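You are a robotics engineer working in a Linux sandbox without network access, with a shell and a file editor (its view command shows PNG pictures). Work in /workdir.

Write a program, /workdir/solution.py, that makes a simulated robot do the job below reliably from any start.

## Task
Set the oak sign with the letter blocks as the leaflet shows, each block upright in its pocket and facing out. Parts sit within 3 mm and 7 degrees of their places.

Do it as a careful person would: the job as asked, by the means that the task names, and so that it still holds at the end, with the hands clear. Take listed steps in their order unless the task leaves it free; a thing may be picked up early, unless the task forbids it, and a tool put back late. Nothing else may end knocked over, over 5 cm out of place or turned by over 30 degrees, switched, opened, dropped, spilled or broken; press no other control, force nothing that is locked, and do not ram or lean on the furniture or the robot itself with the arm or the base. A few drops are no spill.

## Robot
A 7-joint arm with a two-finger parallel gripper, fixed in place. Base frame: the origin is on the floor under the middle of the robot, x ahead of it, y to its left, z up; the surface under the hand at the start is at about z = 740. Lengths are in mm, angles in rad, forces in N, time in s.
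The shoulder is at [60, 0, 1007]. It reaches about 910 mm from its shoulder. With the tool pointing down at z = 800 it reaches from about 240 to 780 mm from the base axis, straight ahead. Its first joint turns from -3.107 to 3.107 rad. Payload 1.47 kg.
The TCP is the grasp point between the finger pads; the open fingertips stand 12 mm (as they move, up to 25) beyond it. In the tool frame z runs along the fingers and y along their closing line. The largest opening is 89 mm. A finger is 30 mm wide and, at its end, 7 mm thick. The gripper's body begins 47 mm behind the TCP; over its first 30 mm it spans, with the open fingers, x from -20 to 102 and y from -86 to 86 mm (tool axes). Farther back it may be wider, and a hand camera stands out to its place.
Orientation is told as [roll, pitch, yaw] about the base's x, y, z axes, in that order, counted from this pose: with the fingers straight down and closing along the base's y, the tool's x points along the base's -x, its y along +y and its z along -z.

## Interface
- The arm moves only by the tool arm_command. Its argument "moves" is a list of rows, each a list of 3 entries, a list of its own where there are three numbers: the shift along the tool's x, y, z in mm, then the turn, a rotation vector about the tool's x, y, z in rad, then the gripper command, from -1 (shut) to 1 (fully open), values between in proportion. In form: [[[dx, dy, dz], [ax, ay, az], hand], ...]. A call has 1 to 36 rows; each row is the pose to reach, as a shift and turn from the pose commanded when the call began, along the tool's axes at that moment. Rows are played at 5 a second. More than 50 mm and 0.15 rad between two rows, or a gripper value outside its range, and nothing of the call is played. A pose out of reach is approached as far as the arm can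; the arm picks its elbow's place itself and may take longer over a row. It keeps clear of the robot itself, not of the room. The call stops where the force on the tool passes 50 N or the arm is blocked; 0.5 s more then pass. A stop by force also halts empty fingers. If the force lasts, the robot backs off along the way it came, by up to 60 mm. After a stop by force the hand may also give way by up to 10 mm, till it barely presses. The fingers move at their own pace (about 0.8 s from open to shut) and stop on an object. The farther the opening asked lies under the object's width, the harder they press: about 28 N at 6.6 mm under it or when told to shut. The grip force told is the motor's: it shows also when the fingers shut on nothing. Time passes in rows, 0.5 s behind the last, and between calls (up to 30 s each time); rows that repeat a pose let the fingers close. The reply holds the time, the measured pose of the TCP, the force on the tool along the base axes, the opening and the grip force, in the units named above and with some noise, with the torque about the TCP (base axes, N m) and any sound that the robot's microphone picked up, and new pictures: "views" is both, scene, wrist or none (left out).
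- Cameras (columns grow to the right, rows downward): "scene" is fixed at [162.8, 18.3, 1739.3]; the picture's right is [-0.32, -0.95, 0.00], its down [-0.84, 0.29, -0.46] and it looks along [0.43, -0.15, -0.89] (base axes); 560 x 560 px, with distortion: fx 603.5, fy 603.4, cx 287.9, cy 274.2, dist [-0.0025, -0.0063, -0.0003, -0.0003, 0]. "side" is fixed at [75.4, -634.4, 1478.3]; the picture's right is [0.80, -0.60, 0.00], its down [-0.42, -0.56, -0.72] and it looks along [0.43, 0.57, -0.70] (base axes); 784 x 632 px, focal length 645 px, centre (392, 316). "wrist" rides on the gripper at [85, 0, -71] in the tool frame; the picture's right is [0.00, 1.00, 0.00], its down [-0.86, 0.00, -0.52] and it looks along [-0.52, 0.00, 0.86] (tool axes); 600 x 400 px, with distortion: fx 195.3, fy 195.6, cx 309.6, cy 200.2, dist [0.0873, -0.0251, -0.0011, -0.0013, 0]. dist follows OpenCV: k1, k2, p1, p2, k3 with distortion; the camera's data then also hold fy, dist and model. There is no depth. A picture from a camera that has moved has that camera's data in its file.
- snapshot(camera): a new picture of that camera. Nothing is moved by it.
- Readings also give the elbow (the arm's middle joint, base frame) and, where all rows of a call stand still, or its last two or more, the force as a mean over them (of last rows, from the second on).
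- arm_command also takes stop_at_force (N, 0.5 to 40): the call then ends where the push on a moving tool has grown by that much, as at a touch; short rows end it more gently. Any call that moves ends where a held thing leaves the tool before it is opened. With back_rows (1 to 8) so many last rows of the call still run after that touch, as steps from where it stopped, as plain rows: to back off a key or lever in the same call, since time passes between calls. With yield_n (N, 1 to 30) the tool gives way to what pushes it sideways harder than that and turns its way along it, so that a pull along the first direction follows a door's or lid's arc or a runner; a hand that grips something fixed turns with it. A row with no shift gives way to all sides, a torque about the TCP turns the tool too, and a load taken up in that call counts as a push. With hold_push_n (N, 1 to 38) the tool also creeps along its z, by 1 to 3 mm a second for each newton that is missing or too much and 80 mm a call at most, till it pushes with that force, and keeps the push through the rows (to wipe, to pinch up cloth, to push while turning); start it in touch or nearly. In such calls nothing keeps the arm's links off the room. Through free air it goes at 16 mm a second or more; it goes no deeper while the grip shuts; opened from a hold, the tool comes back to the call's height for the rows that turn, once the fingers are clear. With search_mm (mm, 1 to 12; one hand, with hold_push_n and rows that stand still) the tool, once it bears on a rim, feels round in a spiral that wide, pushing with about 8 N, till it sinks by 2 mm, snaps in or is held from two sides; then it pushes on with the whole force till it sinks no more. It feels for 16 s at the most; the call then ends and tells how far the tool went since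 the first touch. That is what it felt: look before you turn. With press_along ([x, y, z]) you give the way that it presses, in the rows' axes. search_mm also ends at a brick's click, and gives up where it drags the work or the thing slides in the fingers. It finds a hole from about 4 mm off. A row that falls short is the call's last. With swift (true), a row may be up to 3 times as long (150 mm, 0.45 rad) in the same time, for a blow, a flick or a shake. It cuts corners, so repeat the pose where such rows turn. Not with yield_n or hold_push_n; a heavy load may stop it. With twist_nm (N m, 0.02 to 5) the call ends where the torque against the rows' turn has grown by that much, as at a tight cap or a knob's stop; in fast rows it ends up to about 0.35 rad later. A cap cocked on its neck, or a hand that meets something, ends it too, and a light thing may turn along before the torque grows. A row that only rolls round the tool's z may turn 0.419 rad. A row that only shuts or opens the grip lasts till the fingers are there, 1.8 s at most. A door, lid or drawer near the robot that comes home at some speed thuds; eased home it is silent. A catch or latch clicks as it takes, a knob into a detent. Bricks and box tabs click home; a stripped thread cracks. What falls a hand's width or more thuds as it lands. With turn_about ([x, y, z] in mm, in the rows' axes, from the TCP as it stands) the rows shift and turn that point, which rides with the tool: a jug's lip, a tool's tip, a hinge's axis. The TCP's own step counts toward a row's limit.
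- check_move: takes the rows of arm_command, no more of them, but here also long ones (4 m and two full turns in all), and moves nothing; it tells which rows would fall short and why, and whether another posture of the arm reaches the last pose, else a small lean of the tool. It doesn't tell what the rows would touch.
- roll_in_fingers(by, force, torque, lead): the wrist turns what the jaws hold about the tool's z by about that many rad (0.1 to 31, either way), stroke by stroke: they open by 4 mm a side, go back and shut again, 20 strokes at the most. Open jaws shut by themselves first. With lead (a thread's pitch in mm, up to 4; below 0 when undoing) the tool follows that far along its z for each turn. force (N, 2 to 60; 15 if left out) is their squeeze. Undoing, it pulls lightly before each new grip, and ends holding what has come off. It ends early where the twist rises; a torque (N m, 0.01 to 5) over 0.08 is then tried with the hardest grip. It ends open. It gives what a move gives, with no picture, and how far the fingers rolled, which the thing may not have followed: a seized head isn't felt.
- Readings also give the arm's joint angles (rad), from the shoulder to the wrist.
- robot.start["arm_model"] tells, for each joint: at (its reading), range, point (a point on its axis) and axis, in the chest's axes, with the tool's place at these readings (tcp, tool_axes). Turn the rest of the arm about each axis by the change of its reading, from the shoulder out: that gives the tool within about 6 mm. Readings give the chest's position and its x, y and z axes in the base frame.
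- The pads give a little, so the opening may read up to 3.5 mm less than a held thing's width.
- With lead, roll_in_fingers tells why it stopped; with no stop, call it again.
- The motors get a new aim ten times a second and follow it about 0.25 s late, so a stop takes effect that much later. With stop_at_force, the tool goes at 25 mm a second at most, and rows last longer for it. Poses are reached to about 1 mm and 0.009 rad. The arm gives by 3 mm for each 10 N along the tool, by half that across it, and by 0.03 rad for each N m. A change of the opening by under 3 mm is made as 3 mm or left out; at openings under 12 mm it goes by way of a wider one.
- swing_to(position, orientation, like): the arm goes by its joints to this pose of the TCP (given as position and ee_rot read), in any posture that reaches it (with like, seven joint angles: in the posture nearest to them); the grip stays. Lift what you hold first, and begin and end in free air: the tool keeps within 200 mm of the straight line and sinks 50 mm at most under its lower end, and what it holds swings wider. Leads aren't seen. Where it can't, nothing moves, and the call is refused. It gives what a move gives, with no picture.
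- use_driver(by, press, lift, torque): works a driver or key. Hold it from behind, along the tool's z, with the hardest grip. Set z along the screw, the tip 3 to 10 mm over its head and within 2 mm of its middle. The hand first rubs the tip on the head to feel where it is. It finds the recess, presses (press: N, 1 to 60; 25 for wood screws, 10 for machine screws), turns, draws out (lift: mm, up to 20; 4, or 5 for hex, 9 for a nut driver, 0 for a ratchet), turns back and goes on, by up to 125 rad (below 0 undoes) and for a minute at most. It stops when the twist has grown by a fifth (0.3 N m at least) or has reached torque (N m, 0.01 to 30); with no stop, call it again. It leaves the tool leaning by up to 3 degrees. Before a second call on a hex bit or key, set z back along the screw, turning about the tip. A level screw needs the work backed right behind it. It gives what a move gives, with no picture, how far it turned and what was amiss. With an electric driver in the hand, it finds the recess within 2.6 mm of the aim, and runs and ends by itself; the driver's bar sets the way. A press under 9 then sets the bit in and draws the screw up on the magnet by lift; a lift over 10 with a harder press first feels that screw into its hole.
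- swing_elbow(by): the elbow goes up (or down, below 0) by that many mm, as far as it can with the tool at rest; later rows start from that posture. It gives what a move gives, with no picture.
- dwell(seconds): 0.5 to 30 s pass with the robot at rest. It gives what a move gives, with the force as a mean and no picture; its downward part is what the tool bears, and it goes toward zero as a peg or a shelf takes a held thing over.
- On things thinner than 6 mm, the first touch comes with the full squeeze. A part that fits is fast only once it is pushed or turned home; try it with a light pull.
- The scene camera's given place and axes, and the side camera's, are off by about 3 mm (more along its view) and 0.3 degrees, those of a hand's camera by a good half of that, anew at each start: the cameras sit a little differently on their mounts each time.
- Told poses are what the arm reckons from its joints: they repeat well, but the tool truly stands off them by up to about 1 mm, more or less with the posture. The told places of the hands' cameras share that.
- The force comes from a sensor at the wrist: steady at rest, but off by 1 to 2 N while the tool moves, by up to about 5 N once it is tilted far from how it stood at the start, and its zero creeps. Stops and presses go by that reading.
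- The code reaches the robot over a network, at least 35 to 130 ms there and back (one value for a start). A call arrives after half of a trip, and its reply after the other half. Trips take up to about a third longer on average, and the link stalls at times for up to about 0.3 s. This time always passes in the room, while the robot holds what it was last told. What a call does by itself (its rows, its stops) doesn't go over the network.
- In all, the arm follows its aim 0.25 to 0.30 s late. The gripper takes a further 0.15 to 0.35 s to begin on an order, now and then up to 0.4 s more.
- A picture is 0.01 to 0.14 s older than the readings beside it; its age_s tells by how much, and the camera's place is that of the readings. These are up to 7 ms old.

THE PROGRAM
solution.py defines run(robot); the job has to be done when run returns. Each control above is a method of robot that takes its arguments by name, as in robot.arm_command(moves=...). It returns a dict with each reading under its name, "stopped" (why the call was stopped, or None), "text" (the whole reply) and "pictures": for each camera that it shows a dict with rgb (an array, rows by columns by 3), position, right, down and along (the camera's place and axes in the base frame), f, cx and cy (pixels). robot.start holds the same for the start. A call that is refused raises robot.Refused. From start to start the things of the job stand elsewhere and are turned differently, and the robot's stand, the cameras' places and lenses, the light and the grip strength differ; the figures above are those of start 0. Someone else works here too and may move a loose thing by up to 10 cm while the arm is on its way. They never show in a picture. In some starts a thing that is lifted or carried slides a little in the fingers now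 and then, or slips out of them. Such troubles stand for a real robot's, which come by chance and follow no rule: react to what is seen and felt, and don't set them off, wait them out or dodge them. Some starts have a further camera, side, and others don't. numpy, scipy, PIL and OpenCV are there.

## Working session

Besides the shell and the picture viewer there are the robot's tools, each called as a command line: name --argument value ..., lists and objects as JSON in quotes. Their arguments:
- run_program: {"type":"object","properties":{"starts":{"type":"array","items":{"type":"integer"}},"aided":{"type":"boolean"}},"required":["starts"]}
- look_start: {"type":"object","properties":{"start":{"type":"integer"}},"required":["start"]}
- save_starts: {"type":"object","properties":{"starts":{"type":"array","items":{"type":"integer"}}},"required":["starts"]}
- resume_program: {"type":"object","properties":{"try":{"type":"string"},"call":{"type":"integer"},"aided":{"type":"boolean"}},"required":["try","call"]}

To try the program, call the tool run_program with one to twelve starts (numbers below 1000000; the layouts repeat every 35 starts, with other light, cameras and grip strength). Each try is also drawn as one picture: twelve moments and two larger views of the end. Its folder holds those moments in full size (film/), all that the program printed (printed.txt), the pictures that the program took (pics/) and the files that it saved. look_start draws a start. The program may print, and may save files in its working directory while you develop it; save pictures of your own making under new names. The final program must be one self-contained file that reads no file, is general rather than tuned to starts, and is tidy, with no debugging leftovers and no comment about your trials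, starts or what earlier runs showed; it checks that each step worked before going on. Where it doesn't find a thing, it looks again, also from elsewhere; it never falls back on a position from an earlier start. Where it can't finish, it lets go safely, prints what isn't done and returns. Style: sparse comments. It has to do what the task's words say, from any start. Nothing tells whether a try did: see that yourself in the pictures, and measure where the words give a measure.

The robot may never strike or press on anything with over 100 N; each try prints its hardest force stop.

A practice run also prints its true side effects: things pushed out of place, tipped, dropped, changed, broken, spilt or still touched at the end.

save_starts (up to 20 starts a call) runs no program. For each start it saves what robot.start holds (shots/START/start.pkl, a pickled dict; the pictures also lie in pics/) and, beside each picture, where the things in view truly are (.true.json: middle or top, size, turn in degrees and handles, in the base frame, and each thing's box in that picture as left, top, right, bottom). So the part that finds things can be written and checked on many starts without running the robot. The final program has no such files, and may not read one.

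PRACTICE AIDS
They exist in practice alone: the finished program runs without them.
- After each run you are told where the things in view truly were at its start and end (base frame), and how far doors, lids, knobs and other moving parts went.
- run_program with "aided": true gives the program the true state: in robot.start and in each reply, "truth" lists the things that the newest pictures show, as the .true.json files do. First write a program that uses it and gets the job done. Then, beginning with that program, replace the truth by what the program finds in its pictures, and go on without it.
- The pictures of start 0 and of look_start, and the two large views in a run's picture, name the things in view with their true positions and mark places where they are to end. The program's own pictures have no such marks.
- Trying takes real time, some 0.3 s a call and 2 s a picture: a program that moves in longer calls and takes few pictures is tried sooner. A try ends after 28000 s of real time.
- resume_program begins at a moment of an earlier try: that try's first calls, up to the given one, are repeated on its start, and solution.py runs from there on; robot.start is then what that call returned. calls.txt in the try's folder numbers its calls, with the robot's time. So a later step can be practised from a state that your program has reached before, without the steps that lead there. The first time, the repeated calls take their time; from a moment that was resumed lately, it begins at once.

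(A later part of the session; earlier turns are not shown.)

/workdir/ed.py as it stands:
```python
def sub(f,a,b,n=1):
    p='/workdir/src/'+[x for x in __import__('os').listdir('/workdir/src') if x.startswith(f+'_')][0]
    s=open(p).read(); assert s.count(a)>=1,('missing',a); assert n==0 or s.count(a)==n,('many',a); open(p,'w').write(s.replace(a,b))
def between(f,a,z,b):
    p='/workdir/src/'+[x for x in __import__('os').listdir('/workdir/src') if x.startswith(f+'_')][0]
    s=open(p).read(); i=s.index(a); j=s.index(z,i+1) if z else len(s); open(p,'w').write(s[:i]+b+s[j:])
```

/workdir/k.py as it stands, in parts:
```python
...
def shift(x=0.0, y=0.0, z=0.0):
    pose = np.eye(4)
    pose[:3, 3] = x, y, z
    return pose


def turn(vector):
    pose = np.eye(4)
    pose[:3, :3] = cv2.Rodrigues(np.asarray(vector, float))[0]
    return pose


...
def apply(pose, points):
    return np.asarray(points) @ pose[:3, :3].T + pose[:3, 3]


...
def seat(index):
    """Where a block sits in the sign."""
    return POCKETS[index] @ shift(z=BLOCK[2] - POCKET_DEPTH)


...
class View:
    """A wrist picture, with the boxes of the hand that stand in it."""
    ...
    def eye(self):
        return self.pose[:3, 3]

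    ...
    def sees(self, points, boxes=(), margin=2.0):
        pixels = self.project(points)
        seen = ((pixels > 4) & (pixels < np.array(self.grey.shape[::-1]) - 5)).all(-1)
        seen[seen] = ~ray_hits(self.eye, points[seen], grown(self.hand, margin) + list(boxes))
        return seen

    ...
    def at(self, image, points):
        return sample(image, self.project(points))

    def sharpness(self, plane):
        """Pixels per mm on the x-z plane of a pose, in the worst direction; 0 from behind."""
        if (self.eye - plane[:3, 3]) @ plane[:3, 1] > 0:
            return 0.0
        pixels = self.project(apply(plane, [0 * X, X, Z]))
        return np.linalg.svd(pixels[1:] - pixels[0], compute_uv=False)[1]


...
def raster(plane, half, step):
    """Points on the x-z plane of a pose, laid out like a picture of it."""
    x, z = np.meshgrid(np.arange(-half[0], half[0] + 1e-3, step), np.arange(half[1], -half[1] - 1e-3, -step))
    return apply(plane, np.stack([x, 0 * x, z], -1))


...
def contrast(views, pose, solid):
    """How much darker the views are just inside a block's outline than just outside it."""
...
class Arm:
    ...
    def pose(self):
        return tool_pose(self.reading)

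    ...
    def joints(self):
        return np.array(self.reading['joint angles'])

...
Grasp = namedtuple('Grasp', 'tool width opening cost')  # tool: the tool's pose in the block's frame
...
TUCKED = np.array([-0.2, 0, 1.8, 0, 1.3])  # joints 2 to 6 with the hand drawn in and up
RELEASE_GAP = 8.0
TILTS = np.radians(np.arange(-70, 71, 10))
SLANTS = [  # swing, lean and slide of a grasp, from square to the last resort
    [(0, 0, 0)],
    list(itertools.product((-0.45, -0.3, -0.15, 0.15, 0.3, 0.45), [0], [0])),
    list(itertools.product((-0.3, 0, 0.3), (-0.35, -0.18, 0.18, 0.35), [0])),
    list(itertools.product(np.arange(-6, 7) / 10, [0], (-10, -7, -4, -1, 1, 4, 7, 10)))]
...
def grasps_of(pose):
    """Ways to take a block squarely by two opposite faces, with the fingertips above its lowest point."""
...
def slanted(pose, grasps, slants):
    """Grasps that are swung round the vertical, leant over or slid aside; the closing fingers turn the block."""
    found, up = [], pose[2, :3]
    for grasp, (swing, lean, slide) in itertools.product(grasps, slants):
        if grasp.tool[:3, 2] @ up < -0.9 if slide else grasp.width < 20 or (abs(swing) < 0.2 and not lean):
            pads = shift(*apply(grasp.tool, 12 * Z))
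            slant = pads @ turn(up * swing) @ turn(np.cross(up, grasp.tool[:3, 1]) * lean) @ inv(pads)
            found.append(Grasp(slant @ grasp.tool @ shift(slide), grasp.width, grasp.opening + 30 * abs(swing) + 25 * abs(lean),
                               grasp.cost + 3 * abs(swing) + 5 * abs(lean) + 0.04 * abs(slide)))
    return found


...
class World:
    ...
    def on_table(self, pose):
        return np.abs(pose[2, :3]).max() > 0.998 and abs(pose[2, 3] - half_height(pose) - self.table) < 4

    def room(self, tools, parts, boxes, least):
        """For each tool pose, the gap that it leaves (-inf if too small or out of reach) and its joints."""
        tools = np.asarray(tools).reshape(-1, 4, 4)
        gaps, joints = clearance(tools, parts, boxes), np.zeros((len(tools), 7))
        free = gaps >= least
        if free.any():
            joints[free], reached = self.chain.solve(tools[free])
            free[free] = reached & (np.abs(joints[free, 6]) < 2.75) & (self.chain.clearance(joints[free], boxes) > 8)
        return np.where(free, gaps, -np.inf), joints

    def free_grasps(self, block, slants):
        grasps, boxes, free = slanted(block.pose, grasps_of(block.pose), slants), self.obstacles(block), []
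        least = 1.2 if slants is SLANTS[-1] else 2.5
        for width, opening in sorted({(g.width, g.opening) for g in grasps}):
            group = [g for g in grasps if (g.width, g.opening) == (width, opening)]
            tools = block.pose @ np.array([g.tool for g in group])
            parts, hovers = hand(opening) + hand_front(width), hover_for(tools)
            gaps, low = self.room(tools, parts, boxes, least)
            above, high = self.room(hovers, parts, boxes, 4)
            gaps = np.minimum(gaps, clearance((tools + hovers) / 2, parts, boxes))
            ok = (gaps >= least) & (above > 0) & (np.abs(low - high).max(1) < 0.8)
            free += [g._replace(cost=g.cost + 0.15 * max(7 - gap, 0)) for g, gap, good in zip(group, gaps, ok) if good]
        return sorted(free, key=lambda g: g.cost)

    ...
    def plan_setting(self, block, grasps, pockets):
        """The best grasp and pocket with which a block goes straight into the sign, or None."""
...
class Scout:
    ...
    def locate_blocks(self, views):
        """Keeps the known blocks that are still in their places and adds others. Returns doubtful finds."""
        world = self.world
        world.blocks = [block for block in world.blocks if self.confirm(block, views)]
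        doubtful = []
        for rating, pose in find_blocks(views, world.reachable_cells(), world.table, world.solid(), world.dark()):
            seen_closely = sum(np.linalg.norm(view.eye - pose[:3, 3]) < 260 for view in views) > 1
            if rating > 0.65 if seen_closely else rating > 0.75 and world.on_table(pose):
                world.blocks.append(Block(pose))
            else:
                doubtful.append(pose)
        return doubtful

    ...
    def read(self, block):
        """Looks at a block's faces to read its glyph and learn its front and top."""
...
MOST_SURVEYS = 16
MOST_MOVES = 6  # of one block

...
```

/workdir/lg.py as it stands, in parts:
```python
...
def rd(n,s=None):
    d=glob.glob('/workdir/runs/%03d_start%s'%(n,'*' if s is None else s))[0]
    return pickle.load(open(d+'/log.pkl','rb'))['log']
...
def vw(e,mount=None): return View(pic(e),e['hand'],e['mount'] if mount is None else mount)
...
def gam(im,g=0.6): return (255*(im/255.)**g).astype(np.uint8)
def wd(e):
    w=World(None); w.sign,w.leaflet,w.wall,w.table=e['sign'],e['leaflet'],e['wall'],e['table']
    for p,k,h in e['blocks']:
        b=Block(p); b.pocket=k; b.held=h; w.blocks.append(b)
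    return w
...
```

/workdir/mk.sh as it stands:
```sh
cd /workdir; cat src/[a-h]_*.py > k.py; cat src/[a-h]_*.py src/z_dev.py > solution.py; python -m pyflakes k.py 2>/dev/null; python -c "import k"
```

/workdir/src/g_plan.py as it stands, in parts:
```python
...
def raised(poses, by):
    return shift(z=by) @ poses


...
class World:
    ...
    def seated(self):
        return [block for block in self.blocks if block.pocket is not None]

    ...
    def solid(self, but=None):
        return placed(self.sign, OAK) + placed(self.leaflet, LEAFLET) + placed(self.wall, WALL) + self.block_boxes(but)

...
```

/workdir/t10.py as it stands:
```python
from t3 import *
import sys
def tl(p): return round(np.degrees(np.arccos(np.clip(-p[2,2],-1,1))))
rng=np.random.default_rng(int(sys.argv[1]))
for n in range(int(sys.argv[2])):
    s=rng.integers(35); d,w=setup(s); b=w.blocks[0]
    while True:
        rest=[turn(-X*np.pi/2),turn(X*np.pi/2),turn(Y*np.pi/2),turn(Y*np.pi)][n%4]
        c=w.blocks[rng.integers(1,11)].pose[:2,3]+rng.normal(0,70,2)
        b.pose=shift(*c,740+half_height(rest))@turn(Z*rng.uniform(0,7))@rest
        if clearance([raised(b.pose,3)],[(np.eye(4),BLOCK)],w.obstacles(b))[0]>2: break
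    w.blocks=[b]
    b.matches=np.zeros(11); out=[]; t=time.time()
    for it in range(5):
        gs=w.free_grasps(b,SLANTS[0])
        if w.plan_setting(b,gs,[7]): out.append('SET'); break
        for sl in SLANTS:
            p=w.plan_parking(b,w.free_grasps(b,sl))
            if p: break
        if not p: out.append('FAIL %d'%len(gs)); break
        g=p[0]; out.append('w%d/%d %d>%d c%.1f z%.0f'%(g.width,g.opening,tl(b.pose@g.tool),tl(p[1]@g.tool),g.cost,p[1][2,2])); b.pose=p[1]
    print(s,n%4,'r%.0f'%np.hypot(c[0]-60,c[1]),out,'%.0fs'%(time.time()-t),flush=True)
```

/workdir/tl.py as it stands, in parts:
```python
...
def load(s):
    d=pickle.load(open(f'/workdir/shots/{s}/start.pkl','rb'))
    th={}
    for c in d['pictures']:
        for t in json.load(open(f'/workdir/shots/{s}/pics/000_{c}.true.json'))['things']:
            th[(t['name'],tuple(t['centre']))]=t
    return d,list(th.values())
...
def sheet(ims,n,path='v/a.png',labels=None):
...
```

```bash
cd /workdir && cat > e1.py <<'E'
from ed import *
sub('g','def room(self, tools, parts, boxes, least):','def room(self, tools, parts, boxes, least, twist=EASY_TWIST):')
sub('g','(np.abs(joints[free, 6]) < 2.75)','(np.abs(joints[free, 6]) < twist)')
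sub('g','least = 1.2 if slants is SLANTS[-1] else 2.5','least, twist = (1.2, FULL_TWIST) if slants is SLANTS[-1] else (2.5, EASY_TWIST)')
sub('g','self.room(tools, parts, boxes, least)','self.room(tools, parts, boxes, least, twist)')
sub('g','self.room(hovers, parts, boxes, 4)','self.room(hovers, parts, boxes, 4, twist)')
sub('g','RELEASE_GAP = 8.0\n','EASY_TWIST, FULL_TWIST = 2.75, 3.04  # of joint 7\nRELEASE_GAP = 8.0\n')
sub('h','MOST_MOVES = 6','MOST_MOVES = 8')
E
python e1.py; sh mk.sh; python -c "
from tl import load
print(load(0)[0]['arm_model']['range'])"; grep -B32 "would not go" runs/013_start13/log.txt | cut -c1-170;  grep -B12 "would not go" runs/012_start10/log.txt | cut -c1-170
```

```text
[[-3.05433, 3.05433], [-2.02458, 2.05949], [-3.05433, 3.05433], [-0.05236, 3.15905], [-3.05433, 3.05433], [-1.65806, 3.10669], [-3.05433, 3.05433]]
 496 c267 release at (735.0 -51.7 782.1 y112.7 z1.00) ERR [-1. 0.3 -0.9] -0 t1 [-0.6 -0.2 0.4]
 499 c270 set done True
 499 c270 PICK 4 (487.3 18.1 762.8 y78.3 z1.00) w 18.00 32.00 cost 0.27 tilt 0.00 [ 0. 0. 21.]
 506 c275 fit confirm [54] sup 0.94 52 [-0.45 0.23 0.25 0. 0. 0.09] ERR [-1. -0.3 0. ] -1 t0
 510 c277 fit confirm [55] sup 0.81 54 [-0.35 -0.01 0.2 0. 0. 0.09] ERR [-1.1 -0.6 0.2] -0 t0
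 511 c278 closed 18.00
 513 c279 SET 2
 519 c284 fit set_in [56] sup 1.00 227 [-0.31 -0.01 -0.01 0. 0. -0. ] ERR [ -1.5 -0.5 -37.9] -0 t0
 519 c284 fit measure_hold [56] sup 0.92 12 [ 0.63 0.17 0.37 -0. -0.01 -0. ] ERR [-0.5 -0.7 0.9] 0 t0
 524 c286 stopped stopped in row 10: the force on the tool changed b [720.3 -16.4 803.7] [-0.6 -0.3 0.5]
 527 c286 release at (720.0 -16.2 783.6 y112.5 z1.00) ERR [ 0. -0.2 0.6] 1 t0 [-0.6 -0.3 0.5]
 530 c289 set done True
 530 c289 PICK 0 (638.6 -491.0 762.4 y-3.7 z1.00) w 18.00 32.00 cost 0.57 tilt 20.00 [-2.39 0. 20.58]
 542 c295 fit confirm [58] sup 1.00 56 [-0.95 0.77 0.06 0. 0. -0.28] ERR [-1.3 0.8 -0.5] 0 t0
 545 c297 fit confirm [59] sup 0.96 54 [ 0.08 0.19 -0.02 0. 0. -0.13] ERR [-1.2 1. -0.5] -0 t0
 547 c298 closed 18.00
 548 c299 SET 3
 556 c304 fit set_in [60] sup 0.97 164 [ 0.17 -0.25 0.27 0. 0. 0.15] ERR [ -1.3 -0.3 -37.6] -0 t0
 556 c304 fit measure_hold [60] sup 1.00 26 [ 0.6 0.28 -0.05 -0. 0.06 -0. ] ERR [-0.1 -0.4 0. ] -0 t1
 562 c306 stopped stopped in row 10: the force on the tool changed b [705.7 17.9 803.1] [-0.5 -0.6 0.1]
 564 c306 release at (704.4 20.4 782.6 y112.8 z1.00) ERR [-0.6 0.4 -0.4] -0 t0 [-0.5 -0.6 0.1]
 567 c309 set done True
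 567 c309 PICK E (543.1 -145.0 762.5 y-33.4 z1.00) w 18.00 32.00 cost 0.27 tilt 0.00 [ 0. 0. 21.]
 574 c314 fit confirm [62] sup 0.87 52 [ 0.37 0.4 0.28 0. 0. -0.24] ERR [-0.3 0.1 -0.2] 0 t0
 577 c316 fit confirm [63] sup 0.91 54 [ 0.33 -0.25 0.48 0. 0. -0.23] ERR [-0.2 -0.3 0.3] 0 t0
 578 c317 closed 18.00
 580 c318 SET 4
 589 c324 fit set_in [64] sup 1.00 199 [ 0.06 0.25 -0.22 0. 0. -0.06] ERR [ -1.6 -0.3 -37.9] -0 t0
 589 c324 fit measure_hold [64] sup 0.87 15 [ 1.76 0.24 -2.83 0. -0.03 0. ] ERR [-2.1 2.5 4.4] -0 t0
 594 c326 stopped stopped in row 3: the force on the tool changed by [690.1 55.5 821. ] [-1. 0.5 -0.1]
 595 c327 stopped stopped in row 3: it sank and bears again, or is h [689.2 56.2 811.4] [-0.8 0.4 0.4]
 599 c327 SEARCH [ 1.01 -0.56 9.6 -0.46 -0.12 0.52]
 600 c328 SURPRISE a block would not go into its pocket
 231 c123   fit confirm [24] sup 1.00 66 [-0.29 -0.21  0.5   0.    0.   -0.31] ERR [-0.7 -0.5  0.1] 0 t0
 231 c123 read True (526.3 501.5 763.1 y-4.7 z1.00) F 0.99 0.99 0.73
 231 c123 PICK 3 (572.7 333.3 762.9 y156.6 z1.00) w 18.00 32.00 cost 0.27 tilt 0.00 [-0.  0. 21.]
 250 c130   fit confirm [25] sup 1.00 52 [-0.31  0.11  0.28  0.    0.   -0.03] ERR [-0.1  0.1  0.2] -0 t0
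 254 c132   fit confirm [26] sup 1.00 56 [ 0.3  -0.17 -0.03  0.    0.   -0.22] ERR [-0.3  0.4  0.1] -1 t0
 255 c133   closed 18.00
 256 c134 SET 0
 270 c140   fit set_in [27] sup 0.94 178 [ 0.05 -0.05  0.26  0.    0.    0.08] ERR [  0.2   1.2 -36.9] -0 t0
 270 c140   fit measure_hold [27] sup 0.71 24 [ 0.98 -0.26 -1.5  -0.   -0.02  0.  ] ERR [ 1.4 -0.   2.3] -0 t0
 275 c142   stopped stopped in row 5: the force on the tool changed by [456.4  -1.9 812.7] [-0.5 -0.1  0.3]
 277 c143   stopped stopped in row 3: it sank and bears again, or is h [454.   -0.6 812.6] [ 0.3 -0.2 -0.1]
 285 c143   SEARCH [-2.36 -1.38  0.1  -0.97  1.72  0.01]
 286 c144 SURPRISE a block would not go into its pocket
```

```bash
cd /workdir && sed -i 's/2.75, 3.04/2.75, 3.0/' src/g_plan.py && sh mk.sh && cat > t27.py <<'E'
from t14 import *
import glob
for n,s in [(11,x) for x in (11,20,28,34,33,31,14,4)]+[(13,x) for x in (5,6,12,13,22)]:
    L=rd(n,s)[-7:]; views=[vw(e) for e in L]; w=wd(L[-1])
    a=[]
    for b in sorted(w.seated(),key=lambda b:b.pocket):
        a.append([contrast(views,raised(b.pose,d),w.solid(b)) for d in (0,11,-11)])
    a=np.array(a); print(n,s,a[:,0].min().round(2),(a[:,0]-a[:,1]).round(2),(a[:,0]-a[:,2]).min().round(2))
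E
python t27.py
```

```text
11 11 0.34 [ 0.32  0.28  0.26  0.16  0.12  0.11 -0.03 -0.09  0.   -0.01  0.12] -0.02
11 20 0.47 [0.25 0.17 0.18 0.26 0.34 0.17 0.14 0.12 0.1  0.12 0.26] 0.0
11 28 0.41 [0.29 0.18 0.18 0.21 0.29 0.23 0.08 0.04 0.05 0.11 0.17] 0.05
11 34 0.36 [0.32 0.48 0.43 0.41 0.47 0.04 0.1  0.04 0.   0.09 0.27] -0.01
11 33 0.41 [0.25 0.2  0.18 0.2  0.25 0.19 0.11 0.03 0.01 0.09 0.18] 0.03
11 31 0.46 [0.34 0.34 0.31 0.31 0.45 0.23 0.14 0.15 0.11 0.09 0.25] 0.06
11 14 0.46 [0.22 0.27 0.27 0.24 0.32 0.18 0.2  0.19 0.17 0.12 0.21] 0.01
11 4 0.43 [ 0.2   0.05  0.03  0.01  0.09  0.21  0.07  0.13  0.05 -0.01  0.07] 0.03
13 5 0.47 [ 0.1   0.02  0.07  0.04  0.17  0.17  0.04  0.   -0.01 -0.    0.04] 0.05
13 6 0.45 [0.16 0.07 0.11 0.11 0.24 0.17 0.04 0.07 0.06 0.13 0.12] 0.06
13 12 0.46 [0.19 0.16 0.09 0.08 0.12 0.21 0.16 0.19 0.11 0.09 0.13] 0.04
13 13 0.36 [ 0.26  0.17  0.2   0.26  0.21 -0.01 -0.1  -0.09 -0.07  0.05  0.24] 0.1
13 22 0.47 [0.31 0.16 0.15 0.14 0.17 0.29 0.19 0.2  0.13 0.12 0.15] 0.06
```

```bash
cd /workdir && cat > e1.py <<'E'
from ed import *
sub('g','''        if grasp.tool[:3, 2] @ up < -0.9 if slide else grasp.width < 20 or (abs(swing) < 0.2 and not lean):
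''','''        steep = grasp.tool[:3, 2] @ up < -0.9
        turns_square = grasp.width < 20 or (abs(swing) < 0.2 and not lean)
        if (steep if slide else turns_square):
''')
sub('g','''            found.append(Grasp(slant @ grasp.tool @ shift(slide), grasp.width, grasp.opening + 30 * abs(swing) + 25 * abs(lean),
''','''            found.append(Grasp(slant @ grasp.tool @ shift(slide), grasp.width,
                               grasp.opening + 30 * abs(swing) + 25 * abs(lean),
''')
sub('h','''            if rating > 0.65 if seen_closely else rating > 0.75 and world.on_table(pose):''',
'''            if (rating > 0.65 and seen_closely) or (rating > 0.75 and world.on_table(pose)):''')
sub('h','''        if pockets and block.pose[2, 2] > 0.5 and world.on_table(block.pose) \\
                and not world.plan_setting(block, grasps_of(block.pose), pockets):
            return False
''','''        standing = block.pose[2, 2] > 0.5 and world.on_table(block.pose)
        if pockets and standing and not world.plan_setting(block, grasps_of(block.pose), pockets):
            return False  # its pocket is blocked, so a better place would not help
''')
E
python e1.py; sh mk.sh; awk 'length>130{print FILENAME": "FNR": "length}' k.py; python - <<'E'
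import re,ast
s=open('/workdir/k.py').read(); t=ast.parse(s)
names=set()
for n in ast.walk(t):
    if isinstance(n,(ast.FunctionDef,ast.ClassDef)): names.add(n.name)
    if isinstance(n,ast.Attribute) and isinstance(n.ctx,ast.Store): names.add(n.attr)
for n in t.body:
    if isinstance(n,ast.Assign):
        for x in ast.walk(n.targets[0]):
            if isinstance(x,ast.Name): names.add(x.id)
print([n for n in names if len(re.findall(r'\b'+n+r'\b',s))<2])
E
grep -n "#" k.py | grep -v -- "-----"; OMP_NUM_THREADS=1 python t10.py 3 8; cp k.py solution.py; wc solution.py
```

```text
k.py: 432: 131
['run']
150:ROWS = (5, 6)  # front row, back row
362:# An edge sample is three rows: its point, the way the edge runs, and the way the picture's value rises.
500:RESTING = [np.eye(4), turn(Y * np.pi / 2), turn(X * np.pi / 2)]  # on its foot, on a side, flat
804:Grasp = namedtuple('Grasp', 'tool width opening cost')  # tool: the tool's pose in the block's frame
808:TUCKED = np.array([-0.2, 0, 1.8, 0, 1.3])  # joints 2 to 6 with the hand drawn in and up
809:EASY_TWIST, FULL_TWIST = 2.75, 3.0  # of joint 7
812:SLANTS = [  # swing, lean and slide of a grasp, from square to the last resort
822:        self.matches = None  # how well its glyph matches each tile, once read
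824:        self.examined = False  # nothing more is to be seen of it where it stands
1045:                awkward = (np.abs(from_robot[:, 1, 1]) > 0.85) + 0.6 * from_robot[:, 0, 2]  # edge on, or top away
1095:# Survey poses: azimuth from the middle of the work, distance from the shoulder, height and outward tilt.
1274:        else:  # gone, or in glare
1315:MOST_MOVES = 8  # of one block
1402:            return False  # its pocket is blocked, so a better place would not help
28 0 r356 ['w34/48 30>60 c2.5 z1', 'SET'] 1s
1 1 r539 ['w34/48 30>60 c2.5 z1', 'SET'] 1s
24 2 r309 ['w18/32 30>60 c1.0 z1', 'SET'] 2s
15 3 r451 ['w18/32 60>30 c1.5 z0', 'w18/32 30>60 c1.0 z1', 'SET'] 3s
9 0 r671 ['w46/60 50>40 c3.0 z0', 'w18/32 30>60 c1.0 z1', 'SET'] 3s
6 1 r391 ['w34/48 40>50 c2.7 z1', 'SET'] 1s
8 2 r629 ['w18/32 30>60 c1.0 z1', 'SET'] 2s
21 3 r607 ['w18/32 40>50 c1.6 z0', 'w18/32 30>60 c1.0 z1', 'SET'] 3s
 1477  8677 71585 solution.py
```

run_program --starts '[1016,2038,3029,4046,5023,6044,7025,8041,9022,10037]'

```text
start 1016: the program ran to its end; ended at 783 s after 431 calls; force stops 0; side effects: none; picture: runs/014_start1016/film.png
truly, at the start (base frame, mm): oak sign base middle [558.0, 61.0, 777.0], turned 131.0 degrees; letter block middle [537.0, -353.0, 763.0], turned -161.0 degrees; letter block middle [542.0, 411.0, 763.0], turned -178.0 degrees; letter block middle [601.0, 252.0, 763.0], turned -147.0 degrees; letter block middle [343.0, -63.0, 763.0], turned -45.0 degrees; letter block middle [804.0, 270.0, 763.0], turned -85.0 degrees; letter block middle [496.0, -213.0, 763.0], turned 168.0 degrees; letter block middle [706.0, 256.0, 763.0], turned 122.0 degrees; letter block middle [570.0, -283.0, 763.0], turned -37.0 degrees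; letter block middle [450.0, 251.0, 763.0], turned 65.0 degrees; letter block middle [563.0, -133.0, 763.0], turned 42.0 degrees; letter block middle [706.0, -404.0, 763.0], turned -36.0 degrees
truly, at the end (base frame, mm): oak sign base middle [558.0, 61.0, 777.0], turned 131.0 degrees; letter block middle [595.0, -36.0, 827.0], turned 131.0 degrees; letter block middle [570.0, -7.0, 827.0], turned 132.0 degrees; letter block middle [543.0, 22.0, 827.0], turned 132.0 degrees; letter block middle [518.0, 52.0, 827.0], turned 132.0 degrees; letter block middle [492.0, 81.0, 827.0], turned 131.0 degrees; letter block middle [467.0, 110.0, 827.0], turned 131.0 degrees; letter block middle [635.0, 25.0, 783.0], turned 131.0 degrees; letter block middle [609.0, 54.0, 783.0], turned 131.0 degrees; letter block middle [584.0, 83.0, 783.0], turned 132.0 degrees; letter block middle [558.0, 113.0, 783.0], turned 131.0 degrees; letter block middle [532.0, 142.0, 783.0], turned 131.0 degrees

start 2038: the program ran to its end; ended at 810 s after 470 calls; force stops 0; side effects: none; picture: runs/014_start2038/film.png
truly, at the start (base frame, mm): oak sign base middle [558.0, -44.0, 777.0], turned 177.0 degrees; letter block middle [399.0, -266.0, 763.0], turned 63.0 degrees; letter block middle [694.0, 76.0, 763.0], turned 57.0 degrees; letter block middle [617.0, 60.0, 763.0], turned -148.0 degrees; letter block middle [525.0, -462.0, 763.0], turned -76.0 degrees; letter block middle [435.0, 277.0, 763.0], turned 117.0 degrees; letter block middle [645.0, -370.0, 763.0], turned 32.0 degrees; letter block middle [722.0, 310.0, 763.0], turned 75.0 degrees; letter block middle [789.0, -367.0, 763.0], turned 116.0 degrees; letter block middle [617.0, 340.0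, 763.0], turned 87.0 degrees; letter block middle [565.0, -182.0, 763.0], turned 54.0 degrees; letter block middle [781.0, -417.0, 763.0], turned 162.0 degrees
truly, at the end (base frame, mm): oak sign base middle [558.0, -44.0, 777.0], turned 177.0 degrees; letter block middle [653.0, -84.0, 827.0], turned 177.0 degrees; letter block middle [614.0, -83.0, 827.0], turned 177.0 degrees; letter block middle [536.0, -78.0, 827.0], turned 177.0 degrees; letter block middle [575.0, -80.0, 827.0], turned 177.0 degrees; letter block middle [497.0, -76.0, 827.0], turned 177.0 degrees; letter block middle [458.0, -74.0, 827.0], turned 177.0 degrees; letter block middle [638.0, -14.0, 783.0], turned 177.0 degrees; letter block middle [598.0, -11.0, 783.0], turned 177.0 degrees; letter block middle [560.0, -9.0, 783.0], turned 177.0 degrees; letter block middle [521.0, -7.0, 783.0], turned 177.0 degrees; letter block middle [482.0, -5.0, 783.0], turned 177.0 degrees

start 3029: the program ran to its end; ended at 822 s after 467 calls; force stops 0; side effects: none; picture: runs/014_start3029/film.png
truly, at the start (base frame, mm): oak sign base middle [457.0, 151.0, 777.0], turned 5.0 degrees; letter block middle [716.0, -77.0, 763.0], turned 179.0 degrees; letter block middle [512.0, 467.0, 763.0], turned -138.0 degrees; letter block middle [427.0, 312.0, 763.0], turned 20.0 degrees; letter block middle [580.0, -108.0, 763.0], turned -70.0 degrees; letter block middle [517.0, 617.0, 763.0], turned 44.0 degrees; letter block middle [487.0, -192.0, 763.0], turned 172.0 degrees; letter block middle [662.0, 321.0, 763.0], turned -111.0 degrees; letter block middle [647.0, 244.0, 763.0], turned 8.0 degrees; letter block middle [688.0, 164.0, 763.0], turned -21.0 degrees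; letter block middle [726.0, 66.0, 763.0], turned 51.0 degrees; letter block middle [640.0, -134.0, 763.0], turned 94.0 degrees
truly, at the end (base frame, mm): oak sign base middle [457.0, 151.0, 777.0], turned 5.0 degrees; letter block middle [357.0, 179.0, 827.0], turned 5.0 degrees; letter block middle [395.0, 181.0, 827.0], turned 5.0 degrees; letter block middle [434.0, 185.0, 827.0], turned 4.0 degrees; letter block middle [473.0, 189.0, 827.0], turned 5.0 degrees; letter block middle [512.0, 192.0, 827.0], turned 5.0 degrees; letter block middle [551.0, 195.0, 827.0], turned 5.0 degrees; letter block middle [381.0, 110.0, 783.0], turned 5.0 degrees; letter block middle [420.0, 114.0, 783.0], turned 5.0 degrees; letter block middle [460.0, 117.0, 783.0], turned 5.0 degrees; letter block middle [498.0, 120.0, 783.0], turned 5.0 degrees; letter block middle [537.0, 124.0, 783.0], turned 5.0 degrees
Looking again: a block would not go into its pocket

start 4046: the program ran to its end; ended at 816 s after 474 calls; force stops 0; side effects: none; picture: runs/014_start4046/film.png
truly, at the start (base frame, mm): oak sign base middle [489.0, 56.0, 777.0], turned -128.0 degrees; letter block middle [452.0, -382.0, 763.0], turned 152.0 degrees; letter block middle [453.0, 368.0, 763.0], turned -173.0 degrees; letter block middle [563.0, 388.0, 763.0], turned 45.0 degrees; letter block middle [844.0, -225.0, 763.0], turned -148.0 degrees; letter block middle [548.0, 298.0, 763.0], turned 40.0 degrees; letter block middle [733.0, -152.0, 763.0], turned 121.0 degrees; letter block middle [691.0, 246.0, 763.0], turned -25.0 degrees; letter block middle [506.0, -157.0, 763.0], turned -62.0 degrees; letter block middle [429.0, 441.0, 763.0], turned -98.0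 degrees; letter block middle [597.0, -166.0, 763.0], turned -13.0 degrees; letter block middle [657.0, -5.0, 763.0], turned 108.0 degrees
truly, at the end (base frame, mm): oak sign base middle [489.0, 56.0, 777.0], turned -128.0 degrees; letter block middle [577.0, 110.0, 827.0], turned -128.0 degrees; letter block middle [554.0, 79.0, 827.0], turned -128.0 degrees; letter block middle [505.0, 18.0, 827.0], turned -128.0 degrees; letter block middle [529.0, 49.0, 827.0], turned -129.0 degrees; letter block middle [481.0, -12.0, 827.0], turned -128.0 degrees; letter block middle [457.0, -42.0, 827.0], turned -128.0 degrees; letter block middle [511.0, 138.0, 783.0], turned -128.0 degrees; letter block middle [486.0, 107.0, 783.0], turned -128.0 degrees; letter block middle [462.0, 77.0, 783.0], turned -128.0 degrees; letter block middle [438.0, 46.0, 783.0], turned -128.0 degrees; letter block middle [413.0, 16.0, 783.0], turned -128.0 degrees
Looking again: a block slipped out of the fingers

start 5023: the program ran to its end; ended at 731 s after 399 calls; force stops 0; side effects: none; picture: runs/014_start5023/film.png
truly, at the start (base frame, mm): oak sign base middle [612.0, 32.0, 777.0], turned -92.0 degrees; letter block middle [490.0, 117.0, 763.0], turned 60.0 degrees; letter block middle [673.0, 214.0, 763.0], turned 66.0 degrees; letter block middle [705.0, -31.0, 763.0], turned 119.0 degrees; letter block middle [429.0, -84.0, 763.0], turned -168.0 degrees; letter block middle [489.0, 284.0, 763.0], turned 148.0 degrees; letter block middle [662.0, -210.0, 763.0], turned 27.0 degrees; letter block middle [565.0, 406.0, 763.0], turned 33.0 degrees; letter block middle [663.0, -296.0, 763.0], turned -54.0 degrees; letter block middle [568.0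, 212.0, 763.0], turned -11.0 degrees; letter block middle [526.0, -244.0, 763.0], turned 14.0 degrees; letter block middle [601.0, -378.0, 763.0], turned 16.0 degrees
truly, at the end (base frame, mm): oak sign base middle [612.0, 32.0, 777.0], turned -92.0 degrees; letter block middle [650.0, 127.0, 827.0], turned -92.0 degrees; letter block middle [649.0, 89.0, 827.0], turned -92.0 degrees; letter block middle [648.0, 50.0, 827.0], turned -92.0 degrees; letter block middle [647.0, 11.0, 827.0], turned -92.0 degrees; letter block middle [646.0, -28.0, 827.0], turned -92.0 degrees; letter block middle [644.0, -68.0, 827.0], turned -92.0 degrees; letter block middle [580.0, 111.0, 783.0], turned -92.0 degrees; letter block middle [579.0, 72.0, 783.0], turned -92.0 degrees; letter block middle [577.0, 33.0, 783.0], turned -92.0 degrees; letter block middle [576.0, -6.0, 783.0], turned -92.0 degrees; letter block middle [575.0, -45.0, 783.0], turned -92.0 degrees

start 6044: the program ran to its end; ended at 1200 s after 693 calls; force stops 0; side effects: none; picture: runs/014_start6044/film.png
truly, at the start (base frame, mm): oak sign base middle [567.0, 63.0, 777.0], turned 98.0 degrees; letter block middle [683.0, 20.0, 763.0], turned 113.0 degrees; letter block middle [486.0, 271.0, 763.0], turned -131.0 degrees; letter block middle [455.0, 496.0, 763.0], turned 179.0 degrees; letter block middle [428.0, 109.0, 763.0], turned -51.0 degrees; letter block middle [639.0, 381.0, 763.0], turned -122.0 degrees; letter block middle [403.0, -15.0, 763.0], turned -144.0 degrees; letter block middle [566.0, 469.0, 763.0], turned -170.0 degrees; letter block middle [565.0, -280.0, 763.0], turned 11.0 degrees; letter block middle [728.0, 134.0, 763.0], turned -153.0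 degrees; letter block middle [693.0, -76.0, 763.0], turned 55.0 degrees; letter block middle [482.0, -125.0, 763.0], turned -82.0 degrees
truly, at the end (base frame, mm): oak sign base middle [567.0, 63.0, 777.0], turned 98.0 degrees; letter block middle [545.0, -39.0, 827.0], turned 98.0 degrees; letter block middle [540.0, -1.0, 827.0], turned 98.0 degrees; letter block middle [534.0, 38.0, 827.0], turned 98.0 degrees; letter block middle [528.0, 77.0, 827.0], turned 98.0 degrees; letter block middle [523.0, 115.0, 827.0], turned 98.0 degrees; letter block middle [518.0, 154.0, 827.0], turned 98.0 degrees; letter block middle [612.0, -10.0, 783.0], turned 98.0 degrees; letter block middle [606.0, 28.0, 783.0], turned 98.0 degrees; letter block middle [601.0, 67.0, 783.0], turned 98.0 degrees; letter block middle [596.0, 106.0, 783.0], turned 98.0 degrees; letter block middle [590.0, 145.0, 783.0], turned 98.0 degrees
Looking again: a block slipped out of the fingers
Looking again: a block slipped out of the fingers
Looking again: a block slipped out of the fingers
Looking again: a block slipped out of the fingers

start 7025: the program ran to its end; ended at 868 s after 488 calls; force stops 0; side effects: none; picture: runs/014_start7025/film.png
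truly, at the start (base frame, mm): oak sign base middle [653.0, 7.0, 777.0], turned -179.0 degrees; letter block middle [487.0, -83.0, 763.0], turned 79.0 degrees; letter block middle [606.0, 156.0, 763.0], turned -100.0 degrees; letter block middle [663.0, 101.0, 763.0], turned 92.0 degrees; letter block middle [630.0, -170.0, 763.0], turned -152.0 degrees; letter block middle [637.0, 318.0, 763.0], turned -65.0 degrees; letter block middle [534.0, -119.0, 763.0], turned -12.0 degrees; letter block middle [737.0, 156.0, 763.0], turned -87.0 degrees; letter block middle [471.0, -351.0, 763.0], turned 0.0 degrees; letter block middle [715.0, 219.0, 763.0], turned -35.0 degrees; letter block middle [601.0, -345.0, 763.0], turned -71.0 degrees; letter block middle [694.0, -293.0, 763.0], turned 97.0 degrees
truly, at the end (base frame, mm): oak sign base middle [653.0, 7.0, 777.0], turned -179.0 degrees; letter block middle [751.0, -26.0, 827.0], turned -179.0 degrees; letter block middle [712.0, -27.0, 827.0], turned -179.0 degrees; letter block middle [673.0, -28.0, 827.0], turned -179.0 degrees; letter block middle [634.0, -29.0, 827.0], turned -179.0 degrees; letter block middle [595.0, -30.0, 827.0], turned -179.0 degrees; letter block middle [556.0, -30.0, 827.0], turned -179.0 degrees; letter block middle [730.0, 43.0, 783.0], turned -179.0 degrees; letter block middle [691.0, 43.0, 783.0], turned -179.0 degrees; letter block middle [652.0, 42.0, 783.0], turned -179.0 degrees; letter block middle [613.0, 41.0, 783.0], turned -179.0 degrees; letter block middle [574.0, 40.0, 783.0], turned -179.0 degrees
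Looking again: a block slipped out of the fingers

start 8041: the program ran to its end; ended at 960 s after 550 calls; force stops 0; side effects: none; picture: runs/014_start8041/film.png
truly, at the start (base frame, mm): oak sign base middle [582.0, -54.0, 777.0], turned -91.0 degrees; letter block middle [686.0, -198.0, 763.0], turned 54.0 degrees; letter block middle [639.0, 228.0, 763.0], turned 30.0 degrees; letter block middle [711.0, 58.0, 763.0], turned 68.0 degrees; letter block middle [490.0, -224.0, 763.0], turned 65.0 degrees; letter block middle [514.0, 341.0, 763.0], turned -150.0 degrees; letter block middle [581.0, -460.0, 763.0], turned 32.0 degrees; letter block middle [589.0, 151.0, 763.0], turned -47.0 degrees; letter block middle [698.0, -402.0, 763.0], turned 179.0 degrees; letter block middle [413.0, 90.0, 763.0], turned -143.0 degrees; letter block middle [442.0, 5.0, 763.0], turned -71.0 degrees; letter block middle [590.0, -249.0, 763.0], turned 26.0 degrees; leaflet middle [850.0, -133.0, 873.0], turned -92.0 degrees
truly, at the end (base frame, mm): oak sign base middle [581.0, -54.0, 777.0], turned -92.0 degrees; letter block middle [620.0, 41.0, 827.0], turned -92.0 degrees; letter block middle [619.0, 3.0, 827.0], turned -91.0 degrees; letter block middle [617.0, -75.0, 827.0], turned -91.0 degrees; letter block middle [618.0, -36.0, 827.0], turned -92.0 degrees; letter block middle [616.0, -114.0, 827.0], turned -91.0 degrees; letter block middle [614.0, -153.0, 827.0], turned -92.0 degrees; letter block middle [549.0, 25.0, 783.0], turned -92.0 degrees; letter block middle [549.0, -14.0, 783.0], turned -92.0 degrees; letter block middle [548.0, -54.0, 783.0], turned -92.0 degrees; letter block middle [546.0, -92.0, 783.0], turned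 -92.0 degrees; letter block middle [545.0, -132.0, 783.0], turned -91.0 degrees
Looking again: a block slipped out of the fingers
Looking again: a block is not where it was

start 9022: the program ran to its end; ended at 911 s after 513 calls; force stops 0; side effects: none; picture: runs/014_start9022/film.png
truly, at the start (base frame, mm): oak sign base middle [587.0, -116.0, 777.0], turned 174.0 degrees; letter block middle [731.0, -406.0, 763.0], turned 20.0 degrees; letter block middle [760.0, 7.0, 763.0], turned 153.0 degrees; letter block middle [711.0, 76.0, 763.0], turned -5.0 degrees; letter block middle [592.0, -495.0, 763.0], turned -152.0 degrees; letter block middle [532.0, 135.0, 763.0], turned 165.0 degrees; letter block middle [442.0, -248.0, 763.0], turned -1.0 degrees; letter block middle [678.0, 218.0, 763.0], turned 4.0 degrees; letter block middle [562.0, -238.0, 763.0], turned -81.0 degrees; letter block middle [628.0, 49.0, 763.0], turned 44.0 degrees; letter block middle [563.0, -345.0, 763.0], turned 140.0 degrees; letter block middle [619.0, -390.0, 763.0], turned -123.0 degrees
truly, at the end (base frame, mm): oak sign base middle [586.0, -116.0, 777.0], turned 174.0 degrees; letter block middle [680.0, -163.0, 827.0], turned 174.0 degrees; letter block middle [641.0, -158.0, 827.0], turned 174.0 degrees; letter block middle [563.0, -150.0, 827.0], turned 173.0 degrees; letter block middle [602.0, -154.0, 827.0], turned 174.0 degrees; letter block middle [524.0, -145.0, 827.0], turned 174.0 degrees; letter block middle [486.0, -141.0, 827.0], turned 173.0 degrees; letter block middle [667.0, -91.0, 783.0], turned 173.0 degrees; letter block middle [629.0, -87.0, 783.0], turned 173.0 degrees; letter block middle [590.0, -82.0, 783.0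], turned 174.0 degrees; letter block middle [552.0, -78.0, 783.0], turned 174.0 degrees; letter block middle [513.0, -73.0, 783.0], turned 174.0 degrees
Looking again: a block slipped out of the fingers

start 10037: the program ran to its end; ended at 759 s after 422 calls; force stops 0; side effects: none; picture: runs/014_start10037/film.png
truly, at the start (base frame, mm): oak sign base middle [587.0, -116.0, 777.0], turned 174.0 degrees; letter block middle [731.0, -406.0, 763.0], turned 20.0 degrees; letter block middle [760.0, 7.0, 763.0], turned 153.0 degrees; letter block middle [711.0, 76.0, 763.0], turned -5.0 degrees; letter block middle [592.0, -495.0, 763.0], turned -152.0 degrees; letter block middle [532.0, 135.0, 763.0], turned 165.0 degrees; letter block middle [442.0, -248.0, 763.0], turned -1.0 degrees; letter block middle [678.0, 218.0, 763.0], turned 4.0 degrees; letter block middle [562.0, -238.0, 763.0], turned -81.0 degrees; letter block middle [628.0, 49.0, 763.0], turned 44.0 degrees; letter block middle [563.0, -345.0, 763.0], turned 140.0 degrees; letter block middle [619.0, -390.0, 763.0], turned -123.0 degrees
truly, at the end (base frame, mm): oak sign base middle [587.0, -116.0, 777.0], turned 174.0 degrees; letter block middle [680.0, -163.0, 827.0], turned 174.0 degrees; letter block middle [641.0, -158.0, 827.0], turned 174.0 degrees; letter block middle [563.0, -150.0, 827.0], turned 173.0 degrees; letter block middle [602.0, -154.0, 827.0], turned 174.0 degrees; letter block middle [525.0, -145.0, 827.0], turned 174.0 degrees; letter block middle [486.0, -141.0, 827.0], turned 174.0 degrees; letter block middle [667.0, -91.0, 783.0], turned 174.0 degrees; letter block middle [629.0, -87.0, 783.0], turned 173.0 degrees; letter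 block middle [591.0, -82.0, 783.0], turned 173.0 degrees; letter block middle [552.0, -78.0, 783.0], turned 173.0 degrees; letter block middle [513.0, -73.0, 783.0], turned 174.0 degrees
```

```bash
cd /workdir && ls runs/014_start6044 runs/014_start6044/film | head -40; grep -rl "truly" runs/014_start6044 | head
```

```text
runs/014_start6044:
calls.txt
film
film.png
pics
printed.txt
solution.py

runs/014_start6044/film:
00_0s.png
01_43s.png
02_95s.png
03_137s.png
04_203s.png
05_291s.png
06_379s.png
07_528s.png
08_730s.png
09_903s.png
10_1061s.png
11_1200s.png
```

View /workdir/runs/014_start8041/film.png

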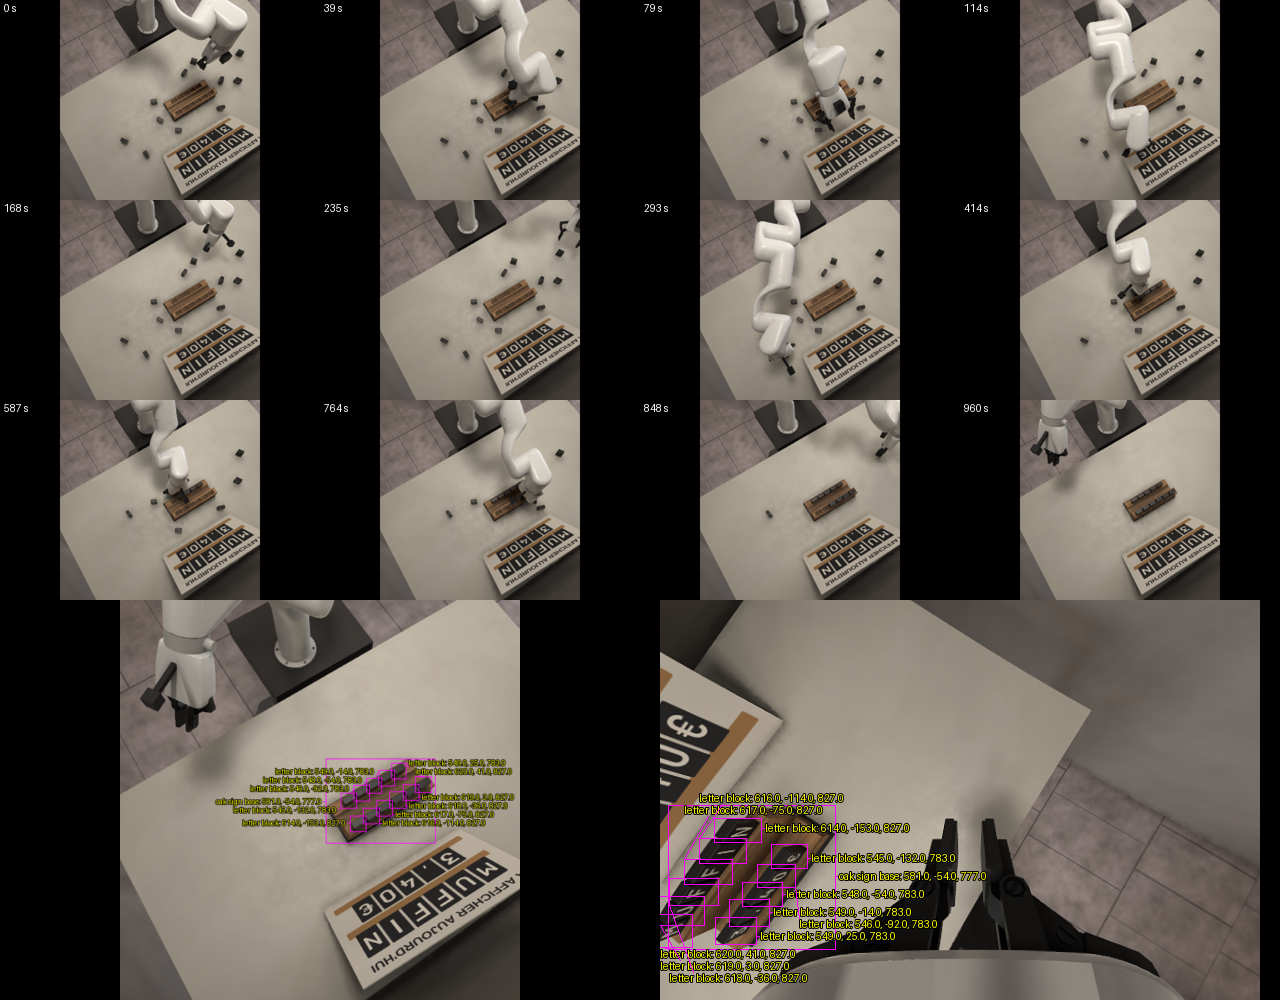

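```bash
cd /workdir && cat > meas.py <<'E'
from lg import *
import json,sys,os
ims=[]
for l in open(sys.argv[2]):
    s,rest=l.split(':'); v=np.array([[float(x) for x in p.split()] for p in rest.split(';')])
    sign=shift(*v[0,:2],740)@turn(Z*np.radians(v[0,3]))@shift(y=1)
    best=min(max(np.linalg.norm(apply(sign@seat(p),np.zeros(3))-b[:3]) for p,b in zip(o,v[1:])) for o in ([5,6,7,8,9,10,0,1,2,3,4],[5,6,8,7,9,10,0,1,2,3,4]))
    print(s,'worst %.1f mm'%best,'%.0f deg'%np.abs((v[1:,3]-v[0,3]+180)%360-180).max())
    fs=sorted(glob.glob('runs/%s_start%s/pics/*wrist.png'%(sys.argv[1],s)))[-8:]; c=[]
    for f in fs:
        d=json.load(open(f[:-4]+'.json')); d['rgb']=cv2.imread(f)[...,::-1]; w=View(d,[],np.eye(4))
        if w.sees(apply(sign,[[x,y,z] for x in(-115,115) for y,z in((-44,30),(26,110))])).all(): c.append((w.sharpness(sign@shift(0,0,70)),w,d))
    if c:
        _,w,d=max(c,key=lambda x:x[0])
        rows=[np.stack([w.at(d['rgb'][...,i],raster(sign@shift(0,y,z),(120,25),0.4)) for i in range(3)],-1) for y,z in ((26,87),(-44,43))]
        ims.append(gam(np.vstack(rows)))
sheet(ims,3)
E
cat > e14.txt <<'E'
1016:558 61 777 131;595 -36 827 131;570 -7 827 132;543 22 827 132;518 52 827 132;492 81 827 131;467 110 827 131;635 25 783 131;609 54 783 131;584 83 783 132;558 113 783 131;532 142 783 131
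2038:558 -44 777 177;653 -84 827 177;614 -83 827 177;536 -78 827 177;575 -80 827 177;497 -76 827 177;458 -74 827 177;638 -14 783 177;598 -11 783 177;560 -9 783 177;521 -7 783 177;482 -5 783 177
3029:457 151 777 5;357 179 827 5;395 181 827 5;434 185 827 4;473 189 827 5;512 192 827 5;551 195 827 5;381 110 783 5;420 114 783 5;460 117 783 5;498 120 783 5;537 124 783 5
4046:489 56 777 -128;577 110 827 -128;554 79 827 -128;505 18 827 -128;529 49 827 -129;481 -12 827 -128;457 -42 827 -128;511 138 783 -128;486 107 783 -128;462 77 783 -128;438 46 783 -128;413 16 783 -128
5023:612 32 777 -92;650 127 827 -92;649 89 827 -92;648 50 827 -92;647 11 827 -92;646 -28 827 -92;644 -68 827 -92;580 111 783 -92;579 72 783 -92;577 33 783 -92;576 -6 783 -92;575 -45 783 -92
6044:567 63 777 98;545 -39 827 98;540 -1 827 98;534 38 827 98;528 77 827 98;523 115 827 98;518 154 827 98;612 -10 783 98;606 28 783 98;601 67 783 98;596 106 783 98;590 145 783 98
7025:653 7 777 -179;751 -26 827 -179;712 -27 827 -179;673 -28 827 -179;634 -29 827 -179;595 -30 827 -179;556 -30 827 -179;730 43 783 -179;691 43 783 -179;652 42 783 -179;613 41 783 -179;574 40 783 -179
8041:581 -54 777 -92;620 41 827 -92;619 3 827 -91;617 -75 827 -91;618 -36 827 -92;616 -114 827 -91;614 -153 827 -92;549 25 783 -92;549 -14 783 -92;548 -54 783 -92;546 -92 783 -92;545 -132 783 -91
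9022:586 -116 777 174;680 -163 827 174;641 -158 827 174;563 -150 827 173;602 -154 827 174;524 -145 827 174;486 -141 827 173;667 -91 783 173;629 -87 783 173;590 -82 783 174;552 -78 783 174;513 -73 783 174
10037:587 -116 777 174;680 -163 827 174;641 -158 827 174;563 -150 827 173;602 -154 827 174;525 -145 827 174;486 -141 827 174;667 -91 783 174;629 -87 783 173;591 -82 783 173;552 -78 783 173;513 -73 783 174
E
ls runs/014_start1016/pics | tail -3; python meas.py 014 e14.txt
```

```text
472_wrist.png
477_wrist.json
477_wrist.png
1016 worst 1.0 mm 1 deg
2038 worst 1.3 mm 0 deg
3029 worst 1.3 mm 1 deg
4046 worst 1.3 mm 1 deg
5023 worst 1.8 mm 0 deg
6044 worst 1.2 mm 0 deg
7025 worst 1.4 mm 0 deg
8041 worst 1.5 mm 1 deg
9022 worst 1.5 mm 1 deg
10037 worst 1.3 mm 1 deg
```

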